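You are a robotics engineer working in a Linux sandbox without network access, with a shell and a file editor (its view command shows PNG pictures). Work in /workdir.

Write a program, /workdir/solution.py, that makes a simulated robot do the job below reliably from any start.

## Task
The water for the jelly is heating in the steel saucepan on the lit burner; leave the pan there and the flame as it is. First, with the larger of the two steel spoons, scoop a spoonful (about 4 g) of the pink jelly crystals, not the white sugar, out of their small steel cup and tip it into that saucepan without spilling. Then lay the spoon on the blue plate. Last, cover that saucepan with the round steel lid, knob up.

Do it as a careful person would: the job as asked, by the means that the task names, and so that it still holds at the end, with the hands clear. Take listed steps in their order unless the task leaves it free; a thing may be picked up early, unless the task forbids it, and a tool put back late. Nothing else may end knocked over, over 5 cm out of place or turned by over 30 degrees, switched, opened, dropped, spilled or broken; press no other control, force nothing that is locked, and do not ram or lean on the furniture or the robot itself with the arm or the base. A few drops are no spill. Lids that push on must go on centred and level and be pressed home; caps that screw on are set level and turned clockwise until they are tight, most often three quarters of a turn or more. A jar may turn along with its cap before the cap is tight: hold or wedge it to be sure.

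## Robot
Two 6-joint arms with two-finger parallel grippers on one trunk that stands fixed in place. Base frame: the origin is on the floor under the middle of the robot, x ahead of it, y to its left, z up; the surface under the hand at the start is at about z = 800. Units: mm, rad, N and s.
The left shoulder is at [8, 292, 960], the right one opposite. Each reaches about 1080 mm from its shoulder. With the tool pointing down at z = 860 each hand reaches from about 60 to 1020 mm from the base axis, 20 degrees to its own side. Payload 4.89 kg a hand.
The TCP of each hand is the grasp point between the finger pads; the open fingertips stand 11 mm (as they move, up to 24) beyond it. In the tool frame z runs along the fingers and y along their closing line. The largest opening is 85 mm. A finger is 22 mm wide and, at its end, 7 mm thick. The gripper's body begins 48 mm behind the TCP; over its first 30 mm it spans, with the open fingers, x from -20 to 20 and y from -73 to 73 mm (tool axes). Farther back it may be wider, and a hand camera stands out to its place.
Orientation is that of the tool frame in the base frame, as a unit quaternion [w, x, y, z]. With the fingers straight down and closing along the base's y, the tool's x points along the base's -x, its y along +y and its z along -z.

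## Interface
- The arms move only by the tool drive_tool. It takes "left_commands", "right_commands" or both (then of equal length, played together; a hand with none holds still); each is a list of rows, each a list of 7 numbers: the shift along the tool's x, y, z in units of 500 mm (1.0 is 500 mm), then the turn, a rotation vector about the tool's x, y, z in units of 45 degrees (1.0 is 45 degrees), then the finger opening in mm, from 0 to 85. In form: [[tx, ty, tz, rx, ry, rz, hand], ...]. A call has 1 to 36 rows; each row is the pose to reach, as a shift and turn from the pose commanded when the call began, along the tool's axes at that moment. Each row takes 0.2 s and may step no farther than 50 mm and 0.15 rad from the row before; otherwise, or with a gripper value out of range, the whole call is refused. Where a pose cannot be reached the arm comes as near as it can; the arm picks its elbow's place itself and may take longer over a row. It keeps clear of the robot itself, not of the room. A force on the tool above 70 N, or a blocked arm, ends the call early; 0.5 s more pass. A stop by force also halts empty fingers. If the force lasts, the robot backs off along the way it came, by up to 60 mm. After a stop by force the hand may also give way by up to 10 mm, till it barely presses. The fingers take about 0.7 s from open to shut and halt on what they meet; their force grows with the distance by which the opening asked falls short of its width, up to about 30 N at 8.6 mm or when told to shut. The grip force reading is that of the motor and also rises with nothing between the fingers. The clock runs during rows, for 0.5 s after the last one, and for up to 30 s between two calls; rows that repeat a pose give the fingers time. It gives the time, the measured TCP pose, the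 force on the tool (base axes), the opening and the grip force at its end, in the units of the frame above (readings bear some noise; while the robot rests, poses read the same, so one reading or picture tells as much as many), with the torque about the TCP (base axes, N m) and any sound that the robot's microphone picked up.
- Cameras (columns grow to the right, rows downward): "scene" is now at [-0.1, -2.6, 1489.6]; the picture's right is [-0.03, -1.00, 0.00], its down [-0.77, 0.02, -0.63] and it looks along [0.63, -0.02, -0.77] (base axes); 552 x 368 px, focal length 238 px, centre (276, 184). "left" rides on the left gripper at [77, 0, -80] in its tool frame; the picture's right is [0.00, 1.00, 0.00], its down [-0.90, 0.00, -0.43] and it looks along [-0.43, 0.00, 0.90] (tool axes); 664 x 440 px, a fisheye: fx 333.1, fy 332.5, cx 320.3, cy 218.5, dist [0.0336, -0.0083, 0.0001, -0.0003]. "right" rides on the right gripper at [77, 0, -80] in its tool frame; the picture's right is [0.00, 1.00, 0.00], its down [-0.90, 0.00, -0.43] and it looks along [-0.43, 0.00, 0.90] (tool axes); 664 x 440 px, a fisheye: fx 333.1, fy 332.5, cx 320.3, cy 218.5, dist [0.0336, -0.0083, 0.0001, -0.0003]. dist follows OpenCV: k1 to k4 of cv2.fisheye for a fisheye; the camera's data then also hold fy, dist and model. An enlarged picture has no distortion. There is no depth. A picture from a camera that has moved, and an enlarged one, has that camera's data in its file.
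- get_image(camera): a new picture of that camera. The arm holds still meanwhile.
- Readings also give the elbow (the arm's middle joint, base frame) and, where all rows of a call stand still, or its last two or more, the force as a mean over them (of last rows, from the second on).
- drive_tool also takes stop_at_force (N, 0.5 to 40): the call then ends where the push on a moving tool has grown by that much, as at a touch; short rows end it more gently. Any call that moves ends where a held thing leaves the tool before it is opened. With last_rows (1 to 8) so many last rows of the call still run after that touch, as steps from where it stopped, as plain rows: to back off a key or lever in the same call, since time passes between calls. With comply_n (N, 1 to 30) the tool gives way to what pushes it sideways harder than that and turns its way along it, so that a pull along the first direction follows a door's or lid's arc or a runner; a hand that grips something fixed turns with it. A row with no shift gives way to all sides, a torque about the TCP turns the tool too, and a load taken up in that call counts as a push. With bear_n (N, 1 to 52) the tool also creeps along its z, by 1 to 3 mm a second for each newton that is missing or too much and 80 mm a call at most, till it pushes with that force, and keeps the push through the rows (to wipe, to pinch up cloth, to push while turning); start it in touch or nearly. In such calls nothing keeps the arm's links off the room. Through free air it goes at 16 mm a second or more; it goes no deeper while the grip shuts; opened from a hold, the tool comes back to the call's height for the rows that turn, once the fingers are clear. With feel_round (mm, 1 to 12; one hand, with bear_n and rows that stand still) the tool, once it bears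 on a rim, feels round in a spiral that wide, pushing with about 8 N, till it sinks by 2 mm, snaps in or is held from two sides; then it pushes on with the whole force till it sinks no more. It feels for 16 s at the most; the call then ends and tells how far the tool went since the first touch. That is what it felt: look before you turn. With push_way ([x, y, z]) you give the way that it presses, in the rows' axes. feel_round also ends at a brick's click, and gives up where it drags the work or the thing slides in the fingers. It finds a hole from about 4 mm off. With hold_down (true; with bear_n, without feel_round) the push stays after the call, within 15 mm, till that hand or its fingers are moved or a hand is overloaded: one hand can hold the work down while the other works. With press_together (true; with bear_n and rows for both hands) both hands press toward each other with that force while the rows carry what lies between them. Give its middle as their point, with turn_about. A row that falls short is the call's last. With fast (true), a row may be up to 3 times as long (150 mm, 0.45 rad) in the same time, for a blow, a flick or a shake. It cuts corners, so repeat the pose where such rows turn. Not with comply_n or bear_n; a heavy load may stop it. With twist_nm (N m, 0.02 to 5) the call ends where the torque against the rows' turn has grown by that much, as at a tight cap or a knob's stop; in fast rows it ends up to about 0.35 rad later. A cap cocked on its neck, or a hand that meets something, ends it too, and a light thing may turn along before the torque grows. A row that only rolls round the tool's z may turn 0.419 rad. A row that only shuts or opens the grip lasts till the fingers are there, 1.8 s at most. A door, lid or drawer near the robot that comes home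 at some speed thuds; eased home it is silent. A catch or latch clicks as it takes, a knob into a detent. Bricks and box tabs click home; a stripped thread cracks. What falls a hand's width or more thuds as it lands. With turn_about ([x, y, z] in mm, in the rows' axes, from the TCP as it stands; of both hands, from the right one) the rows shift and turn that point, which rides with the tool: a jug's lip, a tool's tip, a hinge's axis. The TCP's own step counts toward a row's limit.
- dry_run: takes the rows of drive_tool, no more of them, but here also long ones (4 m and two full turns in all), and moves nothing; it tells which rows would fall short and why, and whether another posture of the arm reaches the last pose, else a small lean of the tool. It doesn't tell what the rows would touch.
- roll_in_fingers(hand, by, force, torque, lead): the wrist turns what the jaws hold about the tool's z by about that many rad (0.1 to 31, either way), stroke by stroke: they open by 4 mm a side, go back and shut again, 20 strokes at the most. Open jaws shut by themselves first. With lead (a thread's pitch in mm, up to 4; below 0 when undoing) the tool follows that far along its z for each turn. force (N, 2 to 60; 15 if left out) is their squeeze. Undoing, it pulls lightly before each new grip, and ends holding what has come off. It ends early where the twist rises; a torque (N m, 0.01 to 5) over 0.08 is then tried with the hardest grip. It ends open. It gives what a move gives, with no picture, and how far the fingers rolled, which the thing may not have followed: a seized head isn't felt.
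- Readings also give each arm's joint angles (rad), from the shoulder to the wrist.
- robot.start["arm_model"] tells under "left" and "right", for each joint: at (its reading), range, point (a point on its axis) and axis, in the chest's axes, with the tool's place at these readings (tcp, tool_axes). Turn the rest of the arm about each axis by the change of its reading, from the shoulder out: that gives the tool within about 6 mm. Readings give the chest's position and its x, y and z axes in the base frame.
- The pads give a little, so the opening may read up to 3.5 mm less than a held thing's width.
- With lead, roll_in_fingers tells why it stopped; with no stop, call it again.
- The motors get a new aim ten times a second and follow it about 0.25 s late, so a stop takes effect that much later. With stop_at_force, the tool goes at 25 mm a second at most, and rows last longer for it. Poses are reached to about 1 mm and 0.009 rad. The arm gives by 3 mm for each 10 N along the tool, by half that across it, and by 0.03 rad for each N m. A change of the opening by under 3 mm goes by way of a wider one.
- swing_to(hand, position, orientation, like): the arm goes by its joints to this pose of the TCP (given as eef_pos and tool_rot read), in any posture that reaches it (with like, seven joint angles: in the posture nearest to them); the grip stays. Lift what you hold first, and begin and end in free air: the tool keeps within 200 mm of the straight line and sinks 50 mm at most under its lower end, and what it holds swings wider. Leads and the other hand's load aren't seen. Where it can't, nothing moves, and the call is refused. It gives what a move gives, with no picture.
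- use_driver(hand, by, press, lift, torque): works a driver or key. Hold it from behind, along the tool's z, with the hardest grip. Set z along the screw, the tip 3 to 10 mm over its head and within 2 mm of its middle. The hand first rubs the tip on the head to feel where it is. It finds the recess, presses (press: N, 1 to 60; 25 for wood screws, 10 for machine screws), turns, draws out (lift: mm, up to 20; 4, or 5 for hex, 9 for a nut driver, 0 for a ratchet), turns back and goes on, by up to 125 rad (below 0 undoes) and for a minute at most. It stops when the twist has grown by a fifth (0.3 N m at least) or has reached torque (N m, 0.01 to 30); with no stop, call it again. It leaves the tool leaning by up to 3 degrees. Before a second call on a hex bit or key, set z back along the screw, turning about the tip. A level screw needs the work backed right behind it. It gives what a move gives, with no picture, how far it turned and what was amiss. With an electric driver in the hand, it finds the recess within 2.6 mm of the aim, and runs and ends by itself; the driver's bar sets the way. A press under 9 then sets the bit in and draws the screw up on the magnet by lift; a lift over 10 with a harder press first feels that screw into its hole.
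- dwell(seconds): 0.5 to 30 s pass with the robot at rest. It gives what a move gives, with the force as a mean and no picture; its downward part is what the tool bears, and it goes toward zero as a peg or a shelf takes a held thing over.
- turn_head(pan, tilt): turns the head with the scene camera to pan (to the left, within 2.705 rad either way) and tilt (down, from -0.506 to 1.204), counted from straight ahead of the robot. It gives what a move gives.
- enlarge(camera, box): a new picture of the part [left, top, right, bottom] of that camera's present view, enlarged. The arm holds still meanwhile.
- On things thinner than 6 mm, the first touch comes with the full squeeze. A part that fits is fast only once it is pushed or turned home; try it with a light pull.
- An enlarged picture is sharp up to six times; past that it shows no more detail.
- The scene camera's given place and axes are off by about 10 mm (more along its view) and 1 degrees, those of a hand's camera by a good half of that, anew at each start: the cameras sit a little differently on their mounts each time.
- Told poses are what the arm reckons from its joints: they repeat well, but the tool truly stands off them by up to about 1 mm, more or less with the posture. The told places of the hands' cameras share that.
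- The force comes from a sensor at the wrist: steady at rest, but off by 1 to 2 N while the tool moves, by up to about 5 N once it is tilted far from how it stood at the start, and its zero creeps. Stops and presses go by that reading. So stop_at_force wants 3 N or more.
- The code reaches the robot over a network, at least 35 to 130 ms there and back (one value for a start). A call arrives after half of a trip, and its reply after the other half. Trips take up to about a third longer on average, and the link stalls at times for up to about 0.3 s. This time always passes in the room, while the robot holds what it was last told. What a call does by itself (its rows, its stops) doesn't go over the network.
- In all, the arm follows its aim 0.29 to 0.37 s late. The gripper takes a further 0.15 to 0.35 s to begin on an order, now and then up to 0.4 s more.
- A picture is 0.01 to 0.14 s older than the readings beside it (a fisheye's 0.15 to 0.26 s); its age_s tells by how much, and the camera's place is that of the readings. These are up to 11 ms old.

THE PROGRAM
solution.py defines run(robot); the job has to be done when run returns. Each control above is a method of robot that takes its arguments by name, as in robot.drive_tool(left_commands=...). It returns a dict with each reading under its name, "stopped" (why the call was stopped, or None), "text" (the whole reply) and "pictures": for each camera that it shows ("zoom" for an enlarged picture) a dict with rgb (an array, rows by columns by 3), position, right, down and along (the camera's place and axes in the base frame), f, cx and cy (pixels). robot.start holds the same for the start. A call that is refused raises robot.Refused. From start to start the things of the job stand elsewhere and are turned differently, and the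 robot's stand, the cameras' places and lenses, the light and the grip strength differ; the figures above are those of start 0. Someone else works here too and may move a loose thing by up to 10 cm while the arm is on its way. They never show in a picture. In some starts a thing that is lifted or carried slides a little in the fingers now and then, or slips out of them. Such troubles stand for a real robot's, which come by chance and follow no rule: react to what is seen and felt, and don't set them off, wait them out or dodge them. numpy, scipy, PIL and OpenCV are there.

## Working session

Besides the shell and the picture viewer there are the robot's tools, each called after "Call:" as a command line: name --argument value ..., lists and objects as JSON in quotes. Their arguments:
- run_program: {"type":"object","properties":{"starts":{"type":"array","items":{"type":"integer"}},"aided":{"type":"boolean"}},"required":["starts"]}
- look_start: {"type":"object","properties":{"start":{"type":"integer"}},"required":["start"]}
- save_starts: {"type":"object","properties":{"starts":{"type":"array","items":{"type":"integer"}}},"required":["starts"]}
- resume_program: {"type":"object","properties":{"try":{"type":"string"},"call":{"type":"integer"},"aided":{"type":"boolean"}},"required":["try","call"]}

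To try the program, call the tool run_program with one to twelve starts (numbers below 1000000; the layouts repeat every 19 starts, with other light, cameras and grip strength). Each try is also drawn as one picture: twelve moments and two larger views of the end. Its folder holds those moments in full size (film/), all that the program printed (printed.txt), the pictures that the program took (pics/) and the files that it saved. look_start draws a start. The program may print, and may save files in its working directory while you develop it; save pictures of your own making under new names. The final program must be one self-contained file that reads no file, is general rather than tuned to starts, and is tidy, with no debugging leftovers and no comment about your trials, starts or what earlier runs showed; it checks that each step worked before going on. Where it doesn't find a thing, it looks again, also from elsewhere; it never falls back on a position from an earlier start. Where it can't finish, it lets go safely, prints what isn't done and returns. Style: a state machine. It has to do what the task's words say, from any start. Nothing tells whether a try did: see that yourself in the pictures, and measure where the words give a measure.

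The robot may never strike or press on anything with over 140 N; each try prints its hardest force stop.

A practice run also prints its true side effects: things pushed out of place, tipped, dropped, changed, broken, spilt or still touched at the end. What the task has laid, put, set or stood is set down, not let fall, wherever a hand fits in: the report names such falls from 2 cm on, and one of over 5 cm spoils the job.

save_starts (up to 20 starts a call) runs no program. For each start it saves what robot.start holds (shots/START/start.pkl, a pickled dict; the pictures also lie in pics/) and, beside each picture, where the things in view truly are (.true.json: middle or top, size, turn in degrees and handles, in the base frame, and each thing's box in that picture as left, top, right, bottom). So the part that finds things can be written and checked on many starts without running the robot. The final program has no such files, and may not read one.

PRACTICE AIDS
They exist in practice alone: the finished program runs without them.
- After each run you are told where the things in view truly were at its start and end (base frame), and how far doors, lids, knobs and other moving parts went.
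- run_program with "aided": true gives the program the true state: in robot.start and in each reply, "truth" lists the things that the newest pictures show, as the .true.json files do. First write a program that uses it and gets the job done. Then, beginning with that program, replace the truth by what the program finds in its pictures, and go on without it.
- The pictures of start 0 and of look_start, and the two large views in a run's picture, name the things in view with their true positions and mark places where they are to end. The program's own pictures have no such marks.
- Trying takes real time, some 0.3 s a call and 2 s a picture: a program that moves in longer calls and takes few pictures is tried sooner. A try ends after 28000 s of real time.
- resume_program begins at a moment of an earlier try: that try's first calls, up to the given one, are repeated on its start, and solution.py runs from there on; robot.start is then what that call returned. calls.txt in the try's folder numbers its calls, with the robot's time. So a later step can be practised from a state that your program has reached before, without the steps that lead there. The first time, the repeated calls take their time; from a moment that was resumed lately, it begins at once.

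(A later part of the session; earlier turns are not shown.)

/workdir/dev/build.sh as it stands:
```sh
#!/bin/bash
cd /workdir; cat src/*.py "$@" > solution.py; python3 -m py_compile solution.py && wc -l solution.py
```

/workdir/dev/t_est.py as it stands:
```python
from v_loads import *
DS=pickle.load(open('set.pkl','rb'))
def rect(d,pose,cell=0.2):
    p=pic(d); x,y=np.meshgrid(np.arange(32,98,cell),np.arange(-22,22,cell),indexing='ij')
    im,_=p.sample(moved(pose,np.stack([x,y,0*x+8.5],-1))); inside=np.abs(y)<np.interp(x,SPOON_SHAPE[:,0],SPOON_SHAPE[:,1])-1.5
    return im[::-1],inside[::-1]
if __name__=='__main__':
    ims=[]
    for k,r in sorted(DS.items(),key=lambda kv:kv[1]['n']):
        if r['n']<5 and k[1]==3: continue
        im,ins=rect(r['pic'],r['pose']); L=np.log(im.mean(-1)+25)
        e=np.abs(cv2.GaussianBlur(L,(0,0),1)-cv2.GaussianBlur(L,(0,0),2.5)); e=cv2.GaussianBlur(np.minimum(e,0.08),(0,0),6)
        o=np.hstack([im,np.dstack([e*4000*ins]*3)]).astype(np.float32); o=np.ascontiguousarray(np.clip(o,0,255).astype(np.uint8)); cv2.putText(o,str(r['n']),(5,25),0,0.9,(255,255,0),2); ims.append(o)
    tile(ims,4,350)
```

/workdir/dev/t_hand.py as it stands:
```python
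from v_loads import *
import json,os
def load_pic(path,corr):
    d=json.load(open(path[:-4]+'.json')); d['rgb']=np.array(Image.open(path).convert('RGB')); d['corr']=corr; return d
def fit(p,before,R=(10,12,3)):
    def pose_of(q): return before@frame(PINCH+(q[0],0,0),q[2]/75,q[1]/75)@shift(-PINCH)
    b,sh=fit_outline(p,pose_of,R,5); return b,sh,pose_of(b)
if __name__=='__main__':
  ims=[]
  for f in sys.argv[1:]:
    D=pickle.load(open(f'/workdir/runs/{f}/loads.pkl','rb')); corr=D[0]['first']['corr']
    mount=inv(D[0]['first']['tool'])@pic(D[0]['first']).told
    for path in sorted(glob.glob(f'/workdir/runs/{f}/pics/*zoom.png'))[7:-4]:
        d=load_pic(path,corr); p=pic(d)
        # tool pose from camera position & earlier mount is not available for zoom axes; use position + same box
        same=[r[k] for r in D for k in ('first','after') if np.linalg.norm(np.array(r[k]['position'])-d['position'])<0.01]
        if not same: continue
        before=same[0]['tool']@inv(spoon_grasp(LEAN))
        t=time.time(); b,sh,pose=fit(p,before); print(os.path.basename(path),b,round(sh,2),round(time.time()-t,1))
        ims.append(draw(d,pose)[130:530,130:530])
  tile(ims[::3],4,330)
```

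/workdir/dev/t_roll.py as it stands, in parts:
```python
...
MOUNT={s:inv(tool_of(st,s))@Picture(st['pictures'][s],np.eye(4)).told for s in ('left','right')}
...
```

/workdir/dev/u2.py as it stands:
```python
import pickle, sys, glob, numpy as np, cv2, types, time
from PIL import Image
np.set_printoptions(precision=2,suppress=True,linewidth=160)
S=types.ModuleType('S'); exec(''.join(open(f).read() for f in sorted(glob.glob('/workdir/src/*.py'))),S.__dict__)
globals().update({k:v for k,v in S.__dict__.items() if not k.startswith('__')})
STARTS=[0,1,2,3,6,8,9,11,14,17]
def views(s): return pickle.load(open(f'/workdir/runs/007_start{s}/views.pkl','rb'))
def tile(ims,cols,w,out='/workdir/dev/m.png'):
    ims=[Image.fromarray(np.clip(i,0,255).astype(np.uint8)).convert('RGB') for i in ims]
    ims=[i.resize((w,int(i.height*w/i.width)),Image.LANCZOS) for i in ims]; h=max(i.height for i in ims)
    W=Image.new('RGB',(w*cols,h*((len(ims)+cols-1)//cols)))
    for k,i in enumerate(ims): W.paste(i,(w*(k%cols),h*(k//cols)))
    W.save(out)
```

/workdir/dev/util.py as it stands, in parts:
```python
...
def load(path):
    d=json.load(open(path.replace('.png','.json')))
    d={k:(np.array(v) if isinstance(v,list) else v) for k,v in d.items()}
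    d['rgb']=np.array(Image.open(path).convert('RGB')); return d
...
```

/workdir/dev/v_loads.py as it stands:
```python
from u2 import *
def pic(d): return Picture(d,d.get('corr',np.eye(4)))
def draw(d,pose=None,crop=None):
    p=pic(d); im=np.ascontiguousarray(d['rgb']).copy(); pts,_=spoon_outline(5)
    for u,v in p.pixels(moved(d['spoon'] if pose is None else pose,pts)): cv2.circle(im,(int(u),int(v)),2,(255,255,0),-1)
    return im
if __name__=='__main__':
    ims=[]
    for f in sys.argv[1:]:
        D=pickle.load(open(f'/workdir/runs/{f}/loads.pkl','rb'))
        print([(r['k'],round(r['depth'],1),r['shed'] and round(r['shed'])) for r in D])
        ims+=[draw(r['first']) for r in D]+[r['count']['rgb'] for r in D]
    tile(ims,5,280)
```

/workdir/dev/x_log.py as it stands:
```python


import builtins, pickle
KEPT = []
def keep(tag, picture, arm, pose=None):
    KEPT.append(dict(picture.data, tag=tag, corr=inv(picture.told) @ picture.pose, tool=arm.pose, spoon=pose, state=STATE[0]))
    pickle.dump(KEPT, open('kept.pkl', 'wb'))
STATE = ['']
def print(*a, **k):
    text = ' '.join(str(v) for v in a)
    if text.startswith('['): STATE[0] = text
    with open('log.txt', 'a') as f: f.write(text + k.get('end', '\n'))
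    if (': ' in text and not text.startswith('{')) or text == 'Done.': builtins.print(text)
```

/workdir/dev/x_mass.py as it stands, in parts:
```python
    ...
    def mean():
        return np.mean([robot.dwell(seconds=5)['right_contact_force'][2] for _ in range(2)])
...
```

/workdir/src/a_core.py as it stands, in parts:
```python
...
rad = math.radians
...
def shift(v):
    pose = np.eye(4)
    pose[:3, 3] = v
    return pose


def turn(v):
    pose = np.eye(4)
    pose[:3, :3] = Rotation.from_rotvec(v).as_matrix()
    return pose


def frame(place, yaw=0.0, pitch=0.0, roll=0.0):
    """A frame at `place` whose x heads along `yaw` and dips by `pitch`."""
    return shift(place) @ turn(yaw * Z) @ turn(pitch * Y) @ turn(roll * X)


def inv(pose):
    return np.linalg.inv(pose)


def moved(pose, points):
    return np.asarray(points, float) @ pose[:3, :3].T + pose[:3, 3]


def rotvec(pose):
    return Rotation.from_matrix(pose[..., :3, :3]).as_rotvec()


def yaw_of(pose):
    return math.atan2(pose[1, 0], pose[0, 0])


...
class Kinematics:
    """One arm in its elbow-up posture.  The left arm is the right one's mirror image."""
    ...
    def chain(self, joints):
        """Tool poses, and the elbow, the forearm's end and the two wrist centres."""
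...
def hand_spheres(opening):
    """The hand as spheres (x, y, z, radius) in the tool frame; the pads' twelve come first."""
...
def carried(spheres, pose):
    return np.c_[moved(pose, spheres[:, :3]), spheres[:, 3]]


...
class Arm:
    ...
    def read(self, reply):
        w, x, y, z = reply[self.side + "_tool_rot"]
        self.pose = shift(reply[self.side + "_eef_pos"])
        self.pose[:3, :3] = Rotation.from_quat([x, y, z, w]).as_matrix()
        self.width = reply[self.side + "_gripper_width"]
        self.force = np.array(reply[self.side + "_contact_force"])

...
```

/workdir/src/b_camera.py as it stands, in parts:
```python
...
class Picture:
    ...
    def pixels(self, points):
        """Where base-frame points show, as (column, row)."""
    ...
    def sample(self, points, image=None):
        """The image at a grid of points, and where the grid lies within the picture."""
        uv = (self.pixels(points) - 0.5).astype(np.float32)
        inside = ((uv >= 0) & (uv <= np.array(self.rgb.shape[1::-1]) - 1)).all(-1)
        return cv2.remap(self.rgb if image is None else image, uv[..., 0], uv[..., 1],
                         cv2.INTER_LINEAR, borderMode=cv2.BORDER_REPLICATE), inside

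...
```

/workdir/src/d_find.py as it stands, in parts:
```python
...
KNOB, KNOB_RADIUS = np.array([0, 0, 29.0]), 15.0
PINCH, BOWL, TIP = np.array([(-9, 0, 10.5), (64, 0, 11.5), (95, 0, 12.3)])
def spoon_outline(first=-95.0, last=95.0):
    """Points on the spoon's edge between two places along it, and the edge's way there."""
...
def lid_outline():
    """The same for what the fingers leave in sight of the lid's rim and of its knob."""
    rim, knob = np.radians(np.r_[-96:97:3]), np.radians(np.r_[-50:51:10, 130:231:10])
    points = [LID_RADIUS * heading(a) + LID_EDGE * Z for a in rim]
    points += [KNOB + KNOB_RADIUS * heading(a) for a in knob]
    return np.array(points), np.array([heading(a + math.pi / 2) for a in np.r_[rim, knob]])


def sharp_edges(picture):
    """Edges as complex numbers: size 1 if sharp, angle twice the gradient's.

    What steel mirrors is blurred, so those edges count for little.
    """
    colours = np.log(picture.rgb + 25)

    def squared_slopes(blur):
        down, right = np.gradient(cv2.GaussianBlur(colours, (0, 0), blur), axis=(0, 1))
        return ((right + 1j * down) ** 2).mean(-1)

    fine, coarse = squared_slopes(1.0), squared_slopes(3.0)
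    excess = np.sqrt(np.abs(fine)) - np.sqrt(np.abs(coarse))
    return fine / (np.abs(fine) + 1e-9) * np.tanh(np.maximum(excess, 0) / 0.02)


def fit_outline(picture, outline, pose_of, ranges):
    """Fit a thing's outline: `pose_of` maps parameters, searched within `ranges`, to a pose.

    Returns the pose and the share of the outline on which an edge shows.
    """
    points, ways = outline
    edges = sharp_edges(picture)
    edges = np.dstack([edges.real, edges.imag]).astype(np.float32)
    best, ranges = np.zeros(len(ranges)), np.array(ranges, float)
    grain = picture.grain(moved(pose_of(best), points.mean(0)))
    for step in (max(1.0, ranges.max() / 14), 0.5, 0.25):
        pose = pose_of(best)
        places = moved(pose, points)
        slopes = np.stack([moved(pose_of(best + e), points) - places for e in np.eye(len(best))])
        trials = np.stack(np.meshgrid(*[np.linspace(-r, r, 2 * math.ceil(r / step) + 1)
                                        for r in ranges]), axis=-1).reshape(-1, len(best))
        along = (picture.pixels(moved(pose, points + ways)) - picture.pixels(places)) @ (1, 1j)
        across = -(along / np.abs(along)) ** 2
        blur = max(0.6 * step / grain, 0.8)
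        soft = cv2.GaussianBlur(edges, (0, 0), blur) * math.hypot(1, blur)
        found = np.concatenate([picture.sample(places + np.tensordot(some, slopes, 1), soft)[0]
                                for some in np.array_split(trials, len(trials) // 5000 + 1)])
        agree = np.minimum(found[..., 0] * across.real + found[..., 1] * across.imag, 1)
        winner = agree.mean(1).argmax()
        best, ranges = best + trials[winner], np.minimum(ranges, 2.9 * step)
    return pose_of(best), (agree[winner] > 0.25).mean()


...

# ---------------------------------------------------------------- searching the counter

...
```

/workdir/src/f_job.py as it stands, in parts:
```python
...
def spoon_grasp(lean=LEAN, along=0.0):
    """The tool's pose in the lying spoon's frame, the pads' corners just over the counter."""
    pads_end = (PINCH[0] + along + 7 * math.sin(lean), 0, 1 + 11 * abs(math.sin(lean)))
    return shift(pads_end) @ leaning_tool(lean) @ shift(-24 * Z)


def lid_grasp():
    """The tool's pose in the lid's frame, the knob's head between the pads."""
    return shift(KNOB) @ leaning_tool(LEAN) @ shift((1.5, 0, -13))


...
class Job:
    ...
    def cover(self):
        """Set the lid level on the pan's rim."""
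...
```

View /workdir/dev/m.png

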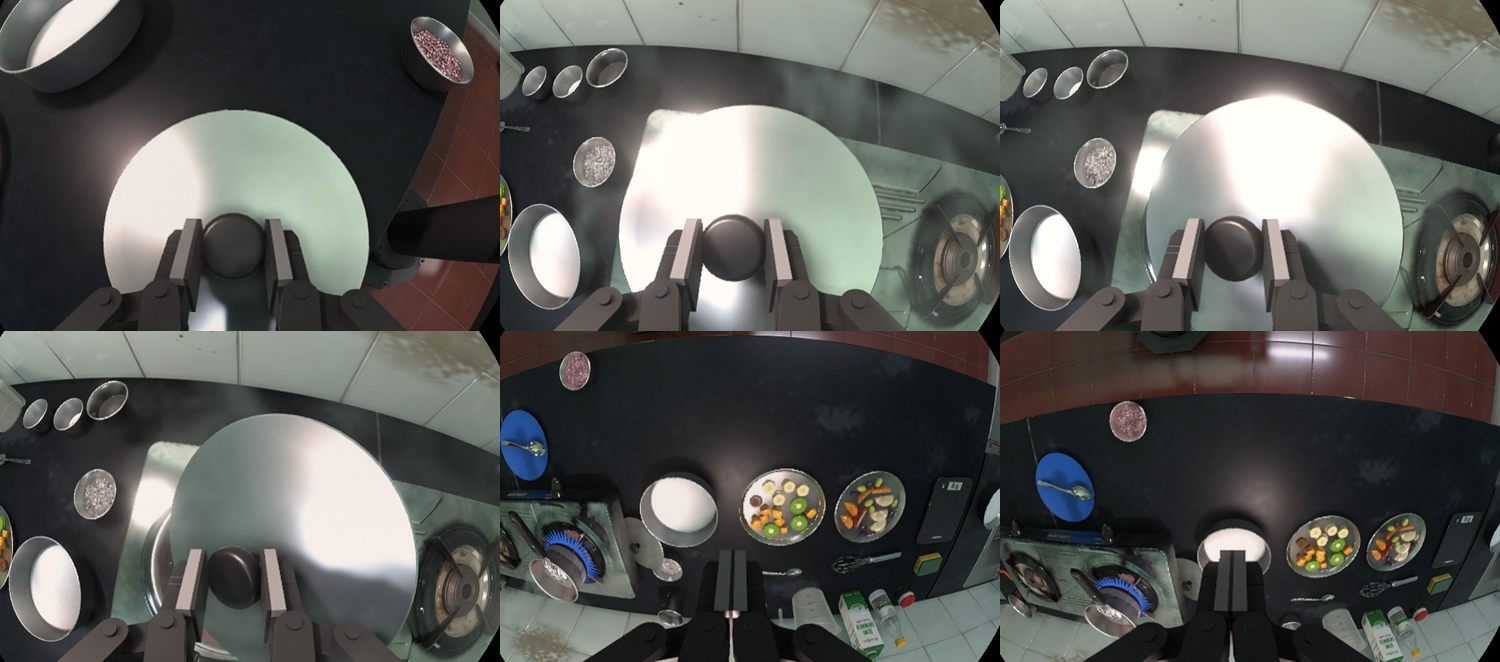

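```bash
cd /workdir/runs && for d in 019*; do echo "== $d"; grep -o -E "in hand \[.*|[a-z_]+: (right|left|the|no|some).*|gripped.*|spoon \[.*" $d/log.txt | tr -s ' ' | sed 's/in hand/H/; s/right arm: //; s/gripped.*/GRIP/; s/^spoon \[ *\([0-9]*\)[.0-9]* *\([-0-9]*\)[.0-9]* .*\] \([-0-9]*\).*/S(\1,\2,\3)/' | uniq | paste -sd'|' | cut -c1-1150; done
```

```text
== 019_start57
S(486,-45,2)|S(488,-44,2)|S(487,-44,2)|GRIP|H [ 0.2 -0.2 2.3] [-2. -2. -0.] 0.96 8.3|H [-1.2 -1.5 1.6] [ 4. -1. -1.] 0.82 8.3|H [-0.3 -1.1 2.1] [ 2. -2. -1.] 0.84 8.3|H [-1.9 1.3 2.1] [-6. -2. 1.] 0.76 8.3|H [-0.1 1.4 2.8] [-6. -2. 1.] 0.82 8.3|weigh: the arm fell short
== 019_start59
S(440,-113,-10)|S(446,-106,-7)|take_spoon: the spoon is not where it was|S(490,-168,-9)|S(492,-169,-8)|GRIP|H [-2.6 1.5 2.1] [18. -1. 2.] 0.79 8.3|S(492,-171,-7)|S(493,-172,-7)|S(492,-172,-7)|GRIP|H [-0.5 0.1 1.4] [ 9. -1. 0.] 0.9 8.3|S(492,-173,-6)|S(493,-174,-6)|S(493,-174,-7)|GRIP|H [-0.6 -0.9 2.7] [ 5. -2. -1.] 0.84 8.3|scoop: what it held has slipped out|S(600,-56,177)|S(600,-57,177)|GRIP|take_spoon: the fingers are empty|recover: what it held has slipped out|S(601,-60,177)|S(602,-60,176)|GRIP|H [-11.5 -0.3 41.8] [ 3. -32. 1.] 0.91 8.3|S(526,-86,177)|S(524,-85,176)|S(525,-86,176)|GRIP|H [0.1 0. 2.4] [-2. -2. -0.] 0.94 8.3|H [-1.4 -0.5 1.1] [ 0. -1. -0.] 0.83 8.3|H [-0.6 -0.5 3.2] [ 1. -3. -0.] 0.75 8.3|H [-12.5 -1.4 -1.6] [ 7. 1. -1.] 0.82 7.3|H [-10.7 -1.6 -1.2] [ 9. 0. -1.] 0.75 7.3|weigh: the arm fell short
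== 019_start62
S(520,-64,14)|S(521,-62,13)|S(521,-63,14)|GRIP|H [-0.3 0.6 1.8] [-4. -1. 0.] 0.85 8.5|H [-0.5 1. 1.1] [-7. -1. 1.] 0.89 8.5|H [0.6 1.9 2.1] [-8. -2. 1.] 0.77 8.5|H [-1. -0.4 0.6] [ 1. -1. -0.] 0.79 8.5|H [-0.6 0.3 2.5] [-1. -2. 0.] 0.84 8.5|weigh: the arm fell short
== 019_start67
S(518,-131,-16)|S(520,-131,-16)|GRIP|H [-0.3 -0.2 1.6] [-2. -1. -0.] 0.97 8.5|scoop: what it held has slipped out|S(491,-122,-20)|S(492,-123,-20)|GRIP|H [-1. -1.3 1.8] [-5. -1. -1.] 0.94 8.5|H [-2.6 -1.5 0.8] [-0. -1. -1.] 0.88 8.5|H [-1.2 -1.8 1.7] [ 2. -1. -1.] 0.81 8.5|H [-2.1 0.9 -3.8] [-2. 3. 1.] 0.86 8.2|H [-1.2 0.5 -1.7] [-1. 1. 0.] 0.82 8.2|weigh: the arm fell short
== 019_start73
S(472,9,7)|S(474,10,6)|GRIP|H [-1.1 1.1 -8.3] [-7. 6. 1.] 0.82 7.9|scoop: what it held has slipped out|S(450,57,-43)|S(451,56,-43)|S(451,55,-43)|GRIP|H [-0.2 1.7 0.4] [-3. -0. 1.] 0.87 8.3|H [-1.6 -0.1 0.9] [ 7. -1. 0.] 0.89 8.3|H [-0.4 -1.1 -0.6] [ 6. 0. -1.] 0.77 7.9|H [-14.5 -0.9 -10.5] [ 2. 8. -1.] 0.86 7.2|H [-18.3 -0.7 -11.3] [ 1. 9. -1.] 0.75 6.5|weigh: what it held has slipped out|S(441,45,90)|S(441,47,90)|S(441,46,90)|GRIP|H [-1. -0.7 0.9] [ 4. -1. -0.] 0.94 7.9|H [-2.1 -0.5 0.6] [ 2. -1. -0.] 0.85 7.9|H [-1. -1. 1.8] [ 5. -1. -1.] 0.8 7.9|H [-6.5 -1. -3.5] [ 6. 3. -1.] 0.88 7.6|H [-5.6 -0.8 -3.6] [ 3. 3. -1.] 0.89 7.6|H [-16.1 -0.6 -7.7] [ 2. 6. -1.] 0.9 6.8|H [-14. -1. -7.7] [ 6. 6. -1.] 0.73 6.8|H [-21.2 -1.7 -11.1] [ 8. 9. -2.] 0.81 6.5|S(445,42,91)|S(444,43,91)|S(444,44,91)|GRIP|H [-2.6 -0.5 -8.1] [ 3. 6. -1.] 0.88 7.9|H [-2.5 -1.3 -8.7] [ 6. 7. -1.] 0.82 7.9|H [-2.3 -1. -6.3] [ 4. 5. -1.] 0.83 7.9
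== 019_start75
S(513,-18,-6)|S(516,-18,-6)|S(519,-17,-4)|take_spoon: the spoon is not where it was|S(513,-109,-23)|S(514,-110,-23)|GRIP|H [-0.3 -0.2 2.1] [-3. -2. -0.] 0.94 8.5|H [-1.7 -1.3 1.6] [ 1. -1. -1.] 0.83 8.5|H [-0.4 -2.4 2.9] [ 6. -2. -2.] 0.81 8.5|H [-1.5 -0.8 2.6] [ 1. -2. -1.] 0.87 8.5|H [-0.4 -2. 6.1] [ 9. -5. -1.] 0.74 8.5|H [-1.1 0.6 6.1] [-1. -5. 0.] 0.9 8.5|scoop: the arm fell short|survey: the arm fell short
```

```bash
cd /workdir && cp -r src dev/src_v3 && python3 - <<'EOF'
import re
s=open('src/d_find.py').read()
a=s.index('def fit_outline'); b=s.index('# ---------------------------------------------------------------- searching the counter')
s=s[:a]+'''def fit_outline(picture, outline, pose, pivot, shifts, turns):
    """Fit the outline of a thing that may be off `pose` by these shifts and turns (degrees).

    Returns the pose and the share of the outline on which an edge shows.
    """
    points, ways = outline[0] - pivot, outline[1]
    pose = pose @ shift(pivot)
    edges, grain = sharp_edges(picture), picture.grain(moved(pose, points.mean(0)))
    swings = np.cross(np.eye(3)[:, None], points)
    levers = np.r_[1, 1, 1, np.sqrt((swings ** 2).sum(-1).mean(-1))]
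    reach, step = np.r_[shifts, np.radians(turns)] * levers, 1.0
    while np.prod(2 * np.ceil(reach / step) + 1) > 50000:
        step *= 1.1
    while True:
        axes = [np.linspace(-r, r, 2 * math.ceil(r / step - 1e-6) + 1) for r in reach]
        trials = np.stack(np.meshgrid(*axes), axis=-1).reshape(-1, 6) / levers
        along = (picture.pixels(moved(pose, points + ways))
                 - picture.pixels(moved(pose, points))) @ (1, 1j)
        across = -(along / np.abs(along)) ** 2
        blur = max(0.6 * step / grain, 0.8)
        soft = cv2.GaussianBlur(edges, (0, 0), blur) * math.hypot(1, blur)
        found = []
        for some in np.array_split(trials, len(trials) // 1000 + 1):
            turned = points @ Rotation.from_rotvec(some[:, 3:]).as_matrix().transpose(0, 2, 1)
            found.append(picture.sample(moved(pose, turned + some[:, None, :3]), soft)[0])
        found = np.concatenate(found)
        agree = np.minimum(found[..., 0] * across.real + found[..., 1] * across.imag, 1)
        best = agree.mean(1).argmax()
        pose = pose @ shift(trials[best, :3]) @ turn(trials[best, 3:])
        if step < 0.4:
            return pose @ shift(-pivot), (agree[best] > 0.25).mean()
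        step /= 2
        reach = np.minimum(reach, step * int(20000 ** (1 / np.count_nonzero(reach)) / 2))


def fit_lying_spoon(picture, pose, reach, outline):
    """The spoon, lying within `reach` of `pose`.  If it lies askew, the pose it has upright."""
    upright, share = fit_outline(picture, outline, pose, 0 * Z, (reach, reach, 0),
                                 (0, 0, 0.45 * reach + 1.3))
    askew, askew_share = fit_outline(picture, outline, upright, 0 * Z, (2, 4, 0), (19, 0, 2))
    offset = inv(upright) @ askew
    print("lying roll", np.degrees(rotvec(offset)[0]).round(), round(share, 2), round(askew_share, 2), end=" ")  # DEBUG
    if abs(rotvec(offset)[0]) > rad(7) and askew_share > share + 0.05:
        return upright @ frame(offset[:3, 3] * (1, 1, 0), yaw_of(offset)), askew_share
    return upright, share


def fit_held_spoon(picture, pose):
    """The spoon, which may have slid or turned from `pose` in the fingers."""
    return fit_outline(picture, spoon_outline(8), pose, PINCH, (18, 0, 0), (11, 15, 4))


def fit_held_lid(picture, pose):
    """The lid, which may have slid or swung from `pose` in the fingers."""
    return fit_outline(picture, lid_outline(), pose, KNOB, (10, 1.5, 11), (22, 18, 0))


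'''+s[b:]
s=s.replace('''    """Edges as complex numbers: size 1 if sharp, angle twice the gradient's.''','''    """Edges as vectors: size 1 if sharp, angle twice the gradient's.''')
s=s.replace('''    return fine / (np.abs(fine) + 1e-9) * np.tanh(np.maximum(excess, 0) / 0.02)''','''    edges = fine / (np.abs(fine) + 1e-9) * np.tanh(np.maximum(excess, 0) / 0.02)
    return np.dstack([edges.real, edges.imag]).astype(np.float32)''')
open('src/d_find.py','w').write(s)
EOF
cd dev && cat > t_fit.py <<'EOF'
from t_hand import *
import builtins
S.print=lambda *a,**k:None
for f in ('012_start44','019_start73','019_start59'):
    K=pickle.load(open(f'/workdir/runs/{f}/kept.pkl','rb')); prev=None
    for k in K[:14]:
        t=time.process_time()
        if k['tag']=='bowl':
            pose,sh=fit_held_spoon(pic(k),k['tool']@inv(spoon_grasp())); e=inv(k['spoon'])@pose
            print('H',(moved(e,BOWL)-BOWL).round(1),np.degrees(rotvec(e)).round(),round(sh,2),round(time.process_time()-t,1),end=' | ')
        else:
            far=np.linalg.norm(k['tool'][:3,3]-k['spoon'][:3,3])>120
            pose,sh=fit_lying_spoon(pic(k),k['spoon']@frame((8,-9,0) if far else (1,2,0),.03 if far else .01),20 if far else 6,spoon_outline(-95 if far else -25)); e=inv(k['spoon'])@pose
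            print('L',(moved(e,PINCH)-PINCH).round(1),np.degrees(rotvec(e)).round(1),round(sh,2),round(time.process_time()-t,1),end=' | ')
    print()
corr=np.eye(4)
for n in ('103','107','119','131'):
    d=load_pic(f'/workdir/runs/012_start44/pics/{n}_left.png',corr); p=pic(d)
    from t_roll import MOUNT
    tool=p.told@inv(MOUNT); t=time.process_time()
    pose,sh=fit_held_lid(p,tool@inv(lid_grasp())); e=lid_grasp()@inv(tool)@pose
    print(n,(moved(e,KNOB)-KNOB).round(1),np.degrees(rotvec(e)).round(1),round(sh,2),round(time.process_time()-t,1))
EOF
grep -n "MOUNT" t_roll.py | head -3; grep -n "__main__" t_roll.py; python3 t_fit.py 2>&1 | cut -c1-900 | tail -12
```

```text
5:MOUNT={s:inv(tool_of(st,s))@Picture(st['pictures'][s],np.eye(4)).told for s in ('left','right')}
9:if __name__=='__main__':
Traceback (most recent call last):
  File "/workdir/dev/t_fit.py", line 20, in <module>
    tool=p.told@inv(MOUNT); t=time.process_time()
                ~~~^^^^^^^
  File "<string>", line 63, in inv
numpy.linalg.LinAlgError: 0-dimensional array given. Array must be at least two-dimensional
```

```bash
cd /workdir/dev && sed -i "s/inv(MOUNT)/inv(MOUNT['left'])/" t_fit.py && python3 t_fit.py 2>&1 | tr -s ' ' | cut -c1-800 | tail -12
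```

```text
L [-0. -0. 0.] [0. 0. 0.1] 0.88 2.1 | L [ 0. -0. 0.] [0. 0. 0.1] 0.87 0.8 | L [ 0. -0. 0.] [0. 0. 0.1] 0.85 0.9 | H [-0.1 -0.1 0.3] [-0. -0. -0.] 0.94 0.7 | H [ 0. -0. 0.1] [ 1. -0. -0.] 0.92 0.7 | H [ 0.1 -0.2 -0. ] [ 1. 0. -0.] 0.75 0.7 | H [ 0.1 0.1 -0.1] [-0. 0. 0.] 0.84 0.6 | H [-0. -0.2 0.1] [ 1. -0. -0.] 0.83 0.6 | H [-0.5 -0.2 0.5] [ 1. -0. -0.] 0.92 0.6 | L [-0. 0. -0.] [-0. -0. -0.2] 0.99 2.2 | 
L [-0. -0. 0.] [0. 0. 0.1] 0.95 2.2 | L [ 0. -0. 0.] [0. 0. 0.1] 0.91 0.9 | L [ 0. -0. 0.] [0. 0. 0.1] 0.83 1.0 | H [ 0.1 -0.1 0. ] [ 1. -0. -0.] 0.86 0.7 | L [ 0.1 0. -0. ] [ 0. 0. -0.] 0.98 2.4 | L [ 0.1 -0.4 -0. ] [0. 0. 0.3] 0.95 0.9 | L [-0.2 0.2 -0. ] [0. 0. 0.1] 0.93 0.8 | H [-0.1 -0.1 0.3] [-0. -0. -0.] 0.9 0.6 | H [-0. -0.1 0.1] [ 0. -0. -0.] 0.89 0.7 | H [ 0.4 -0.3 -0.4] [ 1. 0. -0.] 0.73 0.8 | H [ 0. -0.1 -0.1] [-1. -0. 0.] 0.87 0.7 | H [-0.1 0.2 0.1] [ 0. -1. 0.] 0.77 0.6 | L [-0. -0. 0.] [0. 0. 0.1] 1.0 2.3 | L [ 0. 0.3 -0. ] [ 0. 0. -0.2] 0.94 0.9 | 
L [-0. -0. 0.] [0. 0. 0.1] 0.96 2.2 | L [ 1.1 14.9 0. ] [ 0. 0. -4.8] 0.29 0.8 | L [0.1 0.2 0. ] [0. 0. 0.1] 0.98 2.2 | L [ 0.2 -0.1 0. ] [0. 0. 0.1] 0.89 0.8 | L [-0.1 -0.1 -0. ] [0. 0. 0.1] 0.89 0.8 | H [ 0.2 -0.2 -0.4] [-0. 0. -0.] 0.82 0.7 | L [-0. 0. 0.] [ 0. 0. -0.2] 0.96 2.2 | L [ 0. -0. 0.] [0. 0. 0.1] 0.87 0.8 | L [ 0. -0. 0.] [0. 0. 0.1] 0.77 0.9 | H [ 0.2 -0.1 -0.3] [-0. 0. -0.] 0.92 0.7 | L [-0. 0. 0.] [ 0. 0. -0.2] 0.97 2.3 | L [ 0. -0. 0.] [0. 0. 0.1] 0.82 0.8 | L [0. 0. 0.] [ 0. 0. -0.2] 0.75 0.8 | H [ 0.1 0.1 -0. ] [-1. 0. 0.] 0.82 0.7 | 
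103 [-7.5 4.1 8.4] [-0.2 -0. -0. ] 0.99 0.8
107 [-8.6 4.3 7.3] [-8.8 -4.2 -0.2] 0.85 0.7
119 [-9.8 6.1 5.2] [-25.3 -9.8 -0.7] 0.89 0.8
131 [-7.4 3.4 9.6] [-27.4 -13.3 -0.2] 0.59 0.7
```

```bash
cd /workdir && cat > src/e_load.py <<'EOF'


# ---------------------------------------------------------------- the spoonful

def spoonful(picture, spoon):
    """The grams of crystals in the level spoon, from how much of the bowl's keel they cover.

    Crystals are pink and have sharp edges that run every way; their mirror images do not.
    """
    x, y = np.meshgrid(np.arange(40, 97, 0.2), np.arange(-12, 12, 0.2))
    colours = picture.sample(moved(spoon, np.stack([x, y, 0 * x + 8.5], axis=-1)))[0]
    light = np.log(colours.mean(-1) + 25)
    fine, coarse = (np.array(np.gradient(cv2.GaussianBlur(light, (0, 0), blur))) for blur in (0.8, 2.4))
    sharp = np.tanh(np.maximum(np.hypot(*fine) - np.hypot(*coarse), 0) / 0.2)
    way = 2 * np.arctan2(*fine)
    total, *aligned = (cv2.GaussianBlur(sharp * part, (0, 0), 7) for part in (1, np.cos(way), np.sin(way)))
    facets = total - np.hypot(*aligned)
    red, green, _ = np.moveaxis(cv2.GaussianBlur(colours, (0, 0), 5), -1, 0)
    keel = (np.abs(y) < np.minimum(8, 0.8 * (97 - x))) & (x > 44) & (x < 93)
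    keel &= red - green > 0.02 * (red + 20)
    full = max(np.median(facets[(np.abs(y) < 8) & (np.abs(x - 63) < 7)]), FLOOR)
    print("full", round(np.median(facets[(np.abs(y) < 8) & (np.abs(x - 63) < 7)]), 3), end=" ")  # DEBUG
    area = 0.04 * np.clip(5 * facets[keel] / full - 1.7, 0, 1).sum()
    return 4.0 * (area / 530) ** 1.85


FLOOR = 0.05
EOF
cd dev && cat > t_est4.py <<'EOF'
from t_est import *
out=[]
def pr(*a,**k):
    if a[0]=='full': out.append(a[1])
S.print=pr
R=[r|dict(key=k) for k,r in sorted(DS.items(),key=lambda kv:kv[1]['n']) if r['share']>0.55]
g=np.array([spoonful(pic(r['pic']),r['pose']) for r in R]); n=np.array([r['n'] for r in R])*.055
print(n);print(g);print(np.array(out)*100); m=n>2
print('fit',np.polyfit(np.log(g[m]/4),np.log(n[m]/4),1),np.log(g/np.maximum(n,.01))[m].std(),np.log(g/np.maximum(n,.01))[m].mean())
for f in sorted(sum([glob.glob(f'/workdir/runs/{a}*/kept.pkl') for a in sys.argv[1:]],[])):
    K=[k for k in pickle.load(open(f,'rb')) if k['tag']=='bowl']
    print(f.split('/')[-2],' '.join(f"{k['state'][1:4]} {spoonful(pic(k),k['spoon']):.1f}({out[-1]*100:.0f})" for k in K[-6:]))
EOF
python3 t_est4.py 011 012
```

```text
[0.   0.17 0.28 0.28 0.39 0.71 1.32 1.49 2.25 2.48 2.81 2.81 3.02 3.14 3.46 3.85 4.51 5.   5.33 5.39 5.39 6.38]
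[0.   0.   0.01 0.13 0.15 0.53 1.58 1.61 2.06 2.6  3.09 2.88 3.18 3.37 3.15 4.02 4.75 4.53 5.96 4.96 5.46 6.95]
[ 0.3  0.4  0.3  0.6  0.6  7.2  7.6 12.5 10.5 14.  13.8 10.2 14.5 12.4 12.5 13.4 15.1 14.6 15.7 13.1 12.  13.1]
fit [ 0.94 -0.02] 0.07333665466510779 0.0163700835322689
011_start20 tak 0.0(0) 648 0.0(1) wei 7.1(14) 914 7.1(17) 914 0.0(0)  57 0.0(0)
011_start21 tak 0.0(0) 516 0.0(0) wei 6.7(15)  8. 6.7(16)  8. 0.0(0)  53 0.0(0)
011_start25 tak 0.0(1) 461 0.0(0) wei 6.4(14) 913 6.5(17) 913 0.0(0)  61 0.0(0)
011_start28 tak 0.0(0) 511 0.0(1) 512 0.0(1) 511 0.0(1)
011_start30 tak 0.0(0) tak 0.0(0)
011_start32 tak 0.0(1) 564 0.0(2) wei 6.7(13) 865 6.4(14) 865 0.0(1)  48 0.0(1)
012_start38 tak 0.0(0) 496 0.0(0) wei 6.5(16) 863 6.3(17) 863 0.0(0)  46 0.0(0)
012_start39 tak 0.0(0) 647 0.0(0) wei 5.3(13) 913 5.4(15) 913 0.0(0)  57 0.0(0)
012_start44 tak 0.0(1) 461 0.0(2) wei 6.0(14) 9.1 5.5(17) 9.1 0.0(1)  61 0.0(1)
012_start45 466 0.0(0) 465 0.0(0) wei 5.9(11) 863 5.5(12) 863 0.0(0)  54 0.0(0)
012_start47 tak 0.0(0) 512 0.0(1) wei 6.4(17) 815 6.7(20) 815 0.0(0)  40 0.0(0)
012_start49 400 0.0(0) 399 0.0(1) wei 6.7(15) 814 6.4(16) 814 0.0(0)  46 0.0(0)/workdir/dev/t_est4.py:9: RuntimeWarning: divide by zero encountered in log
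  print('fit',np.polyfit(np.log(g[m]/4),np.log(n[m]/4),1),np.log(g/np.maximum(n,.01))[m].std(),np.log(g/np.maximum(n,.01))[m].mean())
```

```bash
cd /workdir && wc -l runs/019_start75/calls.txt && tail -n 42 runs/019_start75/calls.txt | awk '{printf "%s:%s:%s ", $1,$2,$4}'; echo; tail -n 22 runs/019_start75/log.txt | cut -c1-150; cat > solution.py <<'EOF'
def run(robot):
    s = robot.start
    print(s['text'][:1500])
EOF
```

```text
131 runs/019_start75/calls.txt
90:222.3:enlarge 91:222.4:enlarge 92:231.5:drive_tool 93:235.8:drive_tool 94:237.2:drive_tool 95:238.3:dwell 96:240.2:drive_tool 97:242.5:drive_tool 98:242.6:get_image 99:244.8:drive_tool 100:245.9:dwell 101:247.2:drive_tool 102:247.3:get_image 103:248.4:drive_tool 104:249.5:dwell 105:250.9:drive_tool 106:251.0:get_image 107:252.1:drive_tool 108:253.2:dwell 109:254.5:drive_tool 110:254.6:get_image 111:255.8:drive_tool 112:256.9:dwell 113:258.2:drive_tool 114:258.3:get_image 115:259.4:drive_tool 116:260.5:dwell 117:261.9:drive_tool 118:261.9:get_image 119:263.1:drive_tool 120:265.8:drive_tool 121:267.3:drive_tool 122:270.4:drive_tool 123:271.9:drive_tool 124:273.9:drive_tool 125:279.6:drive_tool 126:282.0:drive_tool 127:283.3:drive_tool 128:286.8:drive_tool 129:286.9:enlarge 130:288.9:drive_tool 131:289.0:enlarge 
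gripped 40.0 True 8.5 [-0.3  0.2  1.4]
in hand [-0.3 -0.2  2.1] [-3. -2. -0.] 0.94 8.5
[resume] [scoop] measure cup 0.83 [407.4 198.3 841.5] [-4.6 -1.7  0. ] 0.14
measure cup 0.72 [407.  197.7 841.5] [-0.4 -0.6  0. ] 0.25
in hand [-1.7 -1.3  1.6] [ 1. -1. -1.] 0.83 8.5
[weigh] in hand [-0.4 -2.4  2.9] [ 6. -2. -2.] 0.81 8.5
[scoop] measure cup 0.82 [407.6 197.8 841.5] [0.6 0.2 0. ] 0.1
measure cup 0.69 [407.2 197.6 841.5] [-0.5 -0.2  0. ] 0.16
in hand [-1.5 -0.8  2.6] [ 1. -2. -1.] 0.87 8.5
[weigh] in hand [-0.4 -2.   6.1] [ 9. -5. -1.] 0.74 8.5
[scoop] measure cup 0.82 [407.2 197.4 841.5] [ 0.1 -0.3  0. ] 0.18
measure cup 0.63 [406.9 197.4 841.5] [-0.3 -0.   0. ] 0.15
in hand [-1.1  0.6  6.1] [-1. -5.  0.] 0.9 8.5
scoop: right arm: the arm fell short
[recover] [survey] survey: right arm: the arm fell short
[recover] [survey] survey: right arm: the arm fell short
[recover] [survey] survey: right arm: the arm fell short
[recover] [survey] survey: right arm: the arm fell short
[recover] [survey] survey: right arm: the arm fell short
[recover] [survey] survey: right arm: the arm fell short
[give_up] set down True [ 0.3 -0.2 -0.4] [-0.3  0.2  0.2]
Not done: a; b; c
```

Call:
resume_program --try "019_start75" --call 99

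```text
start 75: the program ran to its end; ended at 245 s after 0 calls; force stops 0; side effects: spilled 13 ml or g; spoon is still touched; something was spilt; picture: runs/020_start75/film.png
truly, at the start (base frame, mm): steel spoon middle [513.0, -18.0, 809.0], turned -7.0 degrees; steel cup of jelly crystals middle [406.0, 198.0, 821.0], turned 11.0 degrees; steel saucepan middle [797.0, 6.0, 970.0], turned 175.0 degrees; side plate middle [482.0, -248.0, 810.0], turned -152.0 degrees; saucepan lid middle [498.0, 394.0, 816.0], turned 145.0 degrees
truly, at the end (base frame, mm): steel spoon middle [498.0, 107.0, 998.0], turned -71.0 degrees; steel cup of jelly crystals middle [406.0, 198.0, 821.0], turned 11.0 degrees; steel saucepan middle [797.0, 6.0, 970.0], turned 175.0 degrees; side plate middle [482.0, -248.0, 810.0], turned -152.0 degrees; saucepan lid middle [498.0, 394.0, 816.0], turned 145.0 degrees; left burner knob middle [679.0, 3.0, 856.0], turned to 90.0 degrees (shut 0.0, open 140.0); round cake mould middle [745.0, 315.0, 829.0], turned -90.0 degrees; pan support middle [858.0, 4.0, 901.0], turned -90.0 degrees; burner head middle [858.0, 4.0, 884.0], turned -90.0 degrees; drip tray middle [858.0, 4.0, 884.0], turned -90.0 degrees
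truly, parts that move: left burner knob turns from 0 (shut) to 140 (open) degrees: 90 at the start, 90 to 90 on the way, 90 at the end; right burner knob turns from 0 (shut) to 140 (open) degrees: 0 at the start, 0 to 0 on the way, 0 at the end; right crockery cupboard door turns from 0 (shut) to 108 (open) degrees: 0 at the start, 0 to 0 on the way, 0 at the end
time: 244.8
left_eef_pos: [479.9, 329.6, 1259.6]
left_tool_rot: [0.0, 0.0, 1.0, 0.0]
left_contact_force: [0.4, 0.1, 0.4]
left_torque: [-0.03, 0.06, 0.0]
left_gripper_width: 85.1
left_finger_force: 0.0
left_joint angles: [-0.106, -0.154, 0.0, 1.408, 1.255, 1.571, -0.106]
left_elbow: [-4.1, 405.8, 1380.2]
right_eef_pos: [492.2, 121.6, 1016.2]
right_tool_rot: [0.147, 0.773, -0.566, 0.246]
right_contact_force: [-2.0, -0.3, -0.4]
right_torque: [0.02, -0.22, 0.16]
right_gripper_width: 8.5
right_finger_force: 19.8
right_joint angles: [0.874, 0.682, 0.0, 0.998, 1.389, 2.08, -0.929]
right_elbow: [227.1, -210.0, 1290.0]
right hand out of reach, approached as far as the arm can: row 6 (row 6: the arm would meet the other arm; short by 18.0 mm and 0.035 rad)
right joints allow a turn about the tool's z of: [3.84, -2.094]
chest position: [-0.1, -0.1, 960.1]
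chest axes: [[1.0, -0.0001, -0.0001], [0.0001, 1.0, 0.0001], [0.0001, -0.0001, 1.0]]
head pan, tilt: [-0.019, 0.702]
```

```bash
cd /workdir && dev/build.sh dev/x_log.py && cat dev/t_plan.py | head -20 && cd dev && python3 - <<'EOF'
from u2 import *
st=pickle.load(open('/workdir/shots/0/start.pkl','rb'))
def balls(side,q,op):
    m=Kinematics(st,side); P,pts=m.chain(np.delete(q,2)); knee,end,inner,wrist=pts[0]
    links=np.c_[np.stack([knee,(2*knee+end)/3,(knee+2*end)/3,end,(end+inner)/2,inner,(inner+wrist)/2]),[75,55,50,60,50,62,45]]
    print(side,P[0][:3,3]); return np.vstack([links,carried(hand_spheres(op),P[0])])
a=balls('left',[-0.106,-0.154,0,1.408,1.255,1.571,-0.106],85); b=balls('right',[0.874,0.682,0,0.998,1.389,2.08,-0.929],8)
d=np.linalg.norm(a[:,None,:3]-b[None,:,:3],axis=-1)-a[:,None,3]-b[None,:,3]; i,j=np.unravel_index(d.argmin(),d.shape); print(d.min(),i,j,a[i],b[j])
EOF
```

```text
1366 solution.py
from u2 import *
import json
class Rb: pass
def truth(s):
    T={}
    for c in ['scene','left','right']:
        for t in json.load(open(f'/workdir/shots/{s}/pics/000_{c}.true.json'))['things']: T.setdefault(t['name'],t)
    return T
def job_for(s):
    rb=Rb(); rb.start=pickle.load(open(f'/workdir/shots/{s}/start.pkl','rb')); T=truth(s); j=Job(rb); g=lambda n: np.array([*T[n]['centre'][:2],800.])
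    j.room.cup,j.room.plate,j.room.lid=g('steel cup of jelly crystals'),g('side plate'),g('saucepan lid'); j.room.pan=g('steel saucepan')+[69,-5.5,191.5]; j.room.pan_handle=rad(175)
    j.spoon=frame(g('steel spoon'),rad(T['steel spoon']['yaw'])); return j

def look_only(j,arm,target,distance):
    def travel(*goals,opening=None):
        for g in goals:
            if arm.route(g) is not None: arm.pose=g; return
        raise Trouble('look: no clear way')
    arm.travel=travel; j.look(arm,target,distance)
if __name__=='__main__':
left [ 479.52  329.96 1260.08]
right [ 492.39  121.68 1015.89]
-2.514220119439507 9 39 [ 472.53  283.96 1253.04    4.2 ] [ 438.05  250.44 1229.17   52.  ]
```

```bash
cd /workdir/dev && ls ../runs/011_start21/pics/*left.png | sed 's#.*/##' | paste -sd' '; grep -n "gripped" ../runs/011_start21/log.txt | cut -c1-120; python3 -c "
from u2 import *
st=pickle.load(open('/workdir/shots/0/start.pkl','rb')); print([k for k in st])
fs=sorted(glob.glob('/workdir/runs/011_start21/pics/*left.png'))[-7:]
ims=[np.array(Image.open(f).convert('RGB'))[200:440,190:450] for f in (fs[1],fs[2],fs[5],fs[6])]; print(fs)
tile(ims,4,380)"
```

```text
000_left.png 005_left.png 045_left.png 116_left.png 123_left.png 132_left.png 136_left.png
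7:gripped 40.0 0.0 [-2.9  3.3  1.6]
12:gripped 40.0 8.2 [-3.   3.5  1.1]
30:gripped -59.99999999999999 31.4 [ 0.1 -0.7 -0.5]
36:gripped -59.99999999999999 31.4 [-0.2  0.1 -0.6]
['stopped', 'text', 'time', 'left_eef_pos', 'left_tool_rot', 'left_contact_force', 'left_torque', 'left_gripper_width', 'left_finger_force', 'left_joint angles', 'left_elbow', 'right_eef_pos', 'right_tool_rot', 'right_contact_force', 'right_torque', 'right_gripper_width', 'right_finger_force', 'right_joint angles', 'right_elbow', 'chest position', 'chest axes', 'head pan, tilt', 'pictures', 'arm_model']
['/workdir/runs/011_start21/pics/000_left.png', '/workdir/runs/011_start21/pics/005_left.png', '/workdir/runs/011_start21/pics/045_left.png', '/workdir/runs/011_start21/pics/116_left.png', '/workdir/runs/011_start21/pics/123_left.png', '/workdir/runs/011_start21/pics/132_left.png', '/workdir/runs/011_start21/pics/136_left.png']
```

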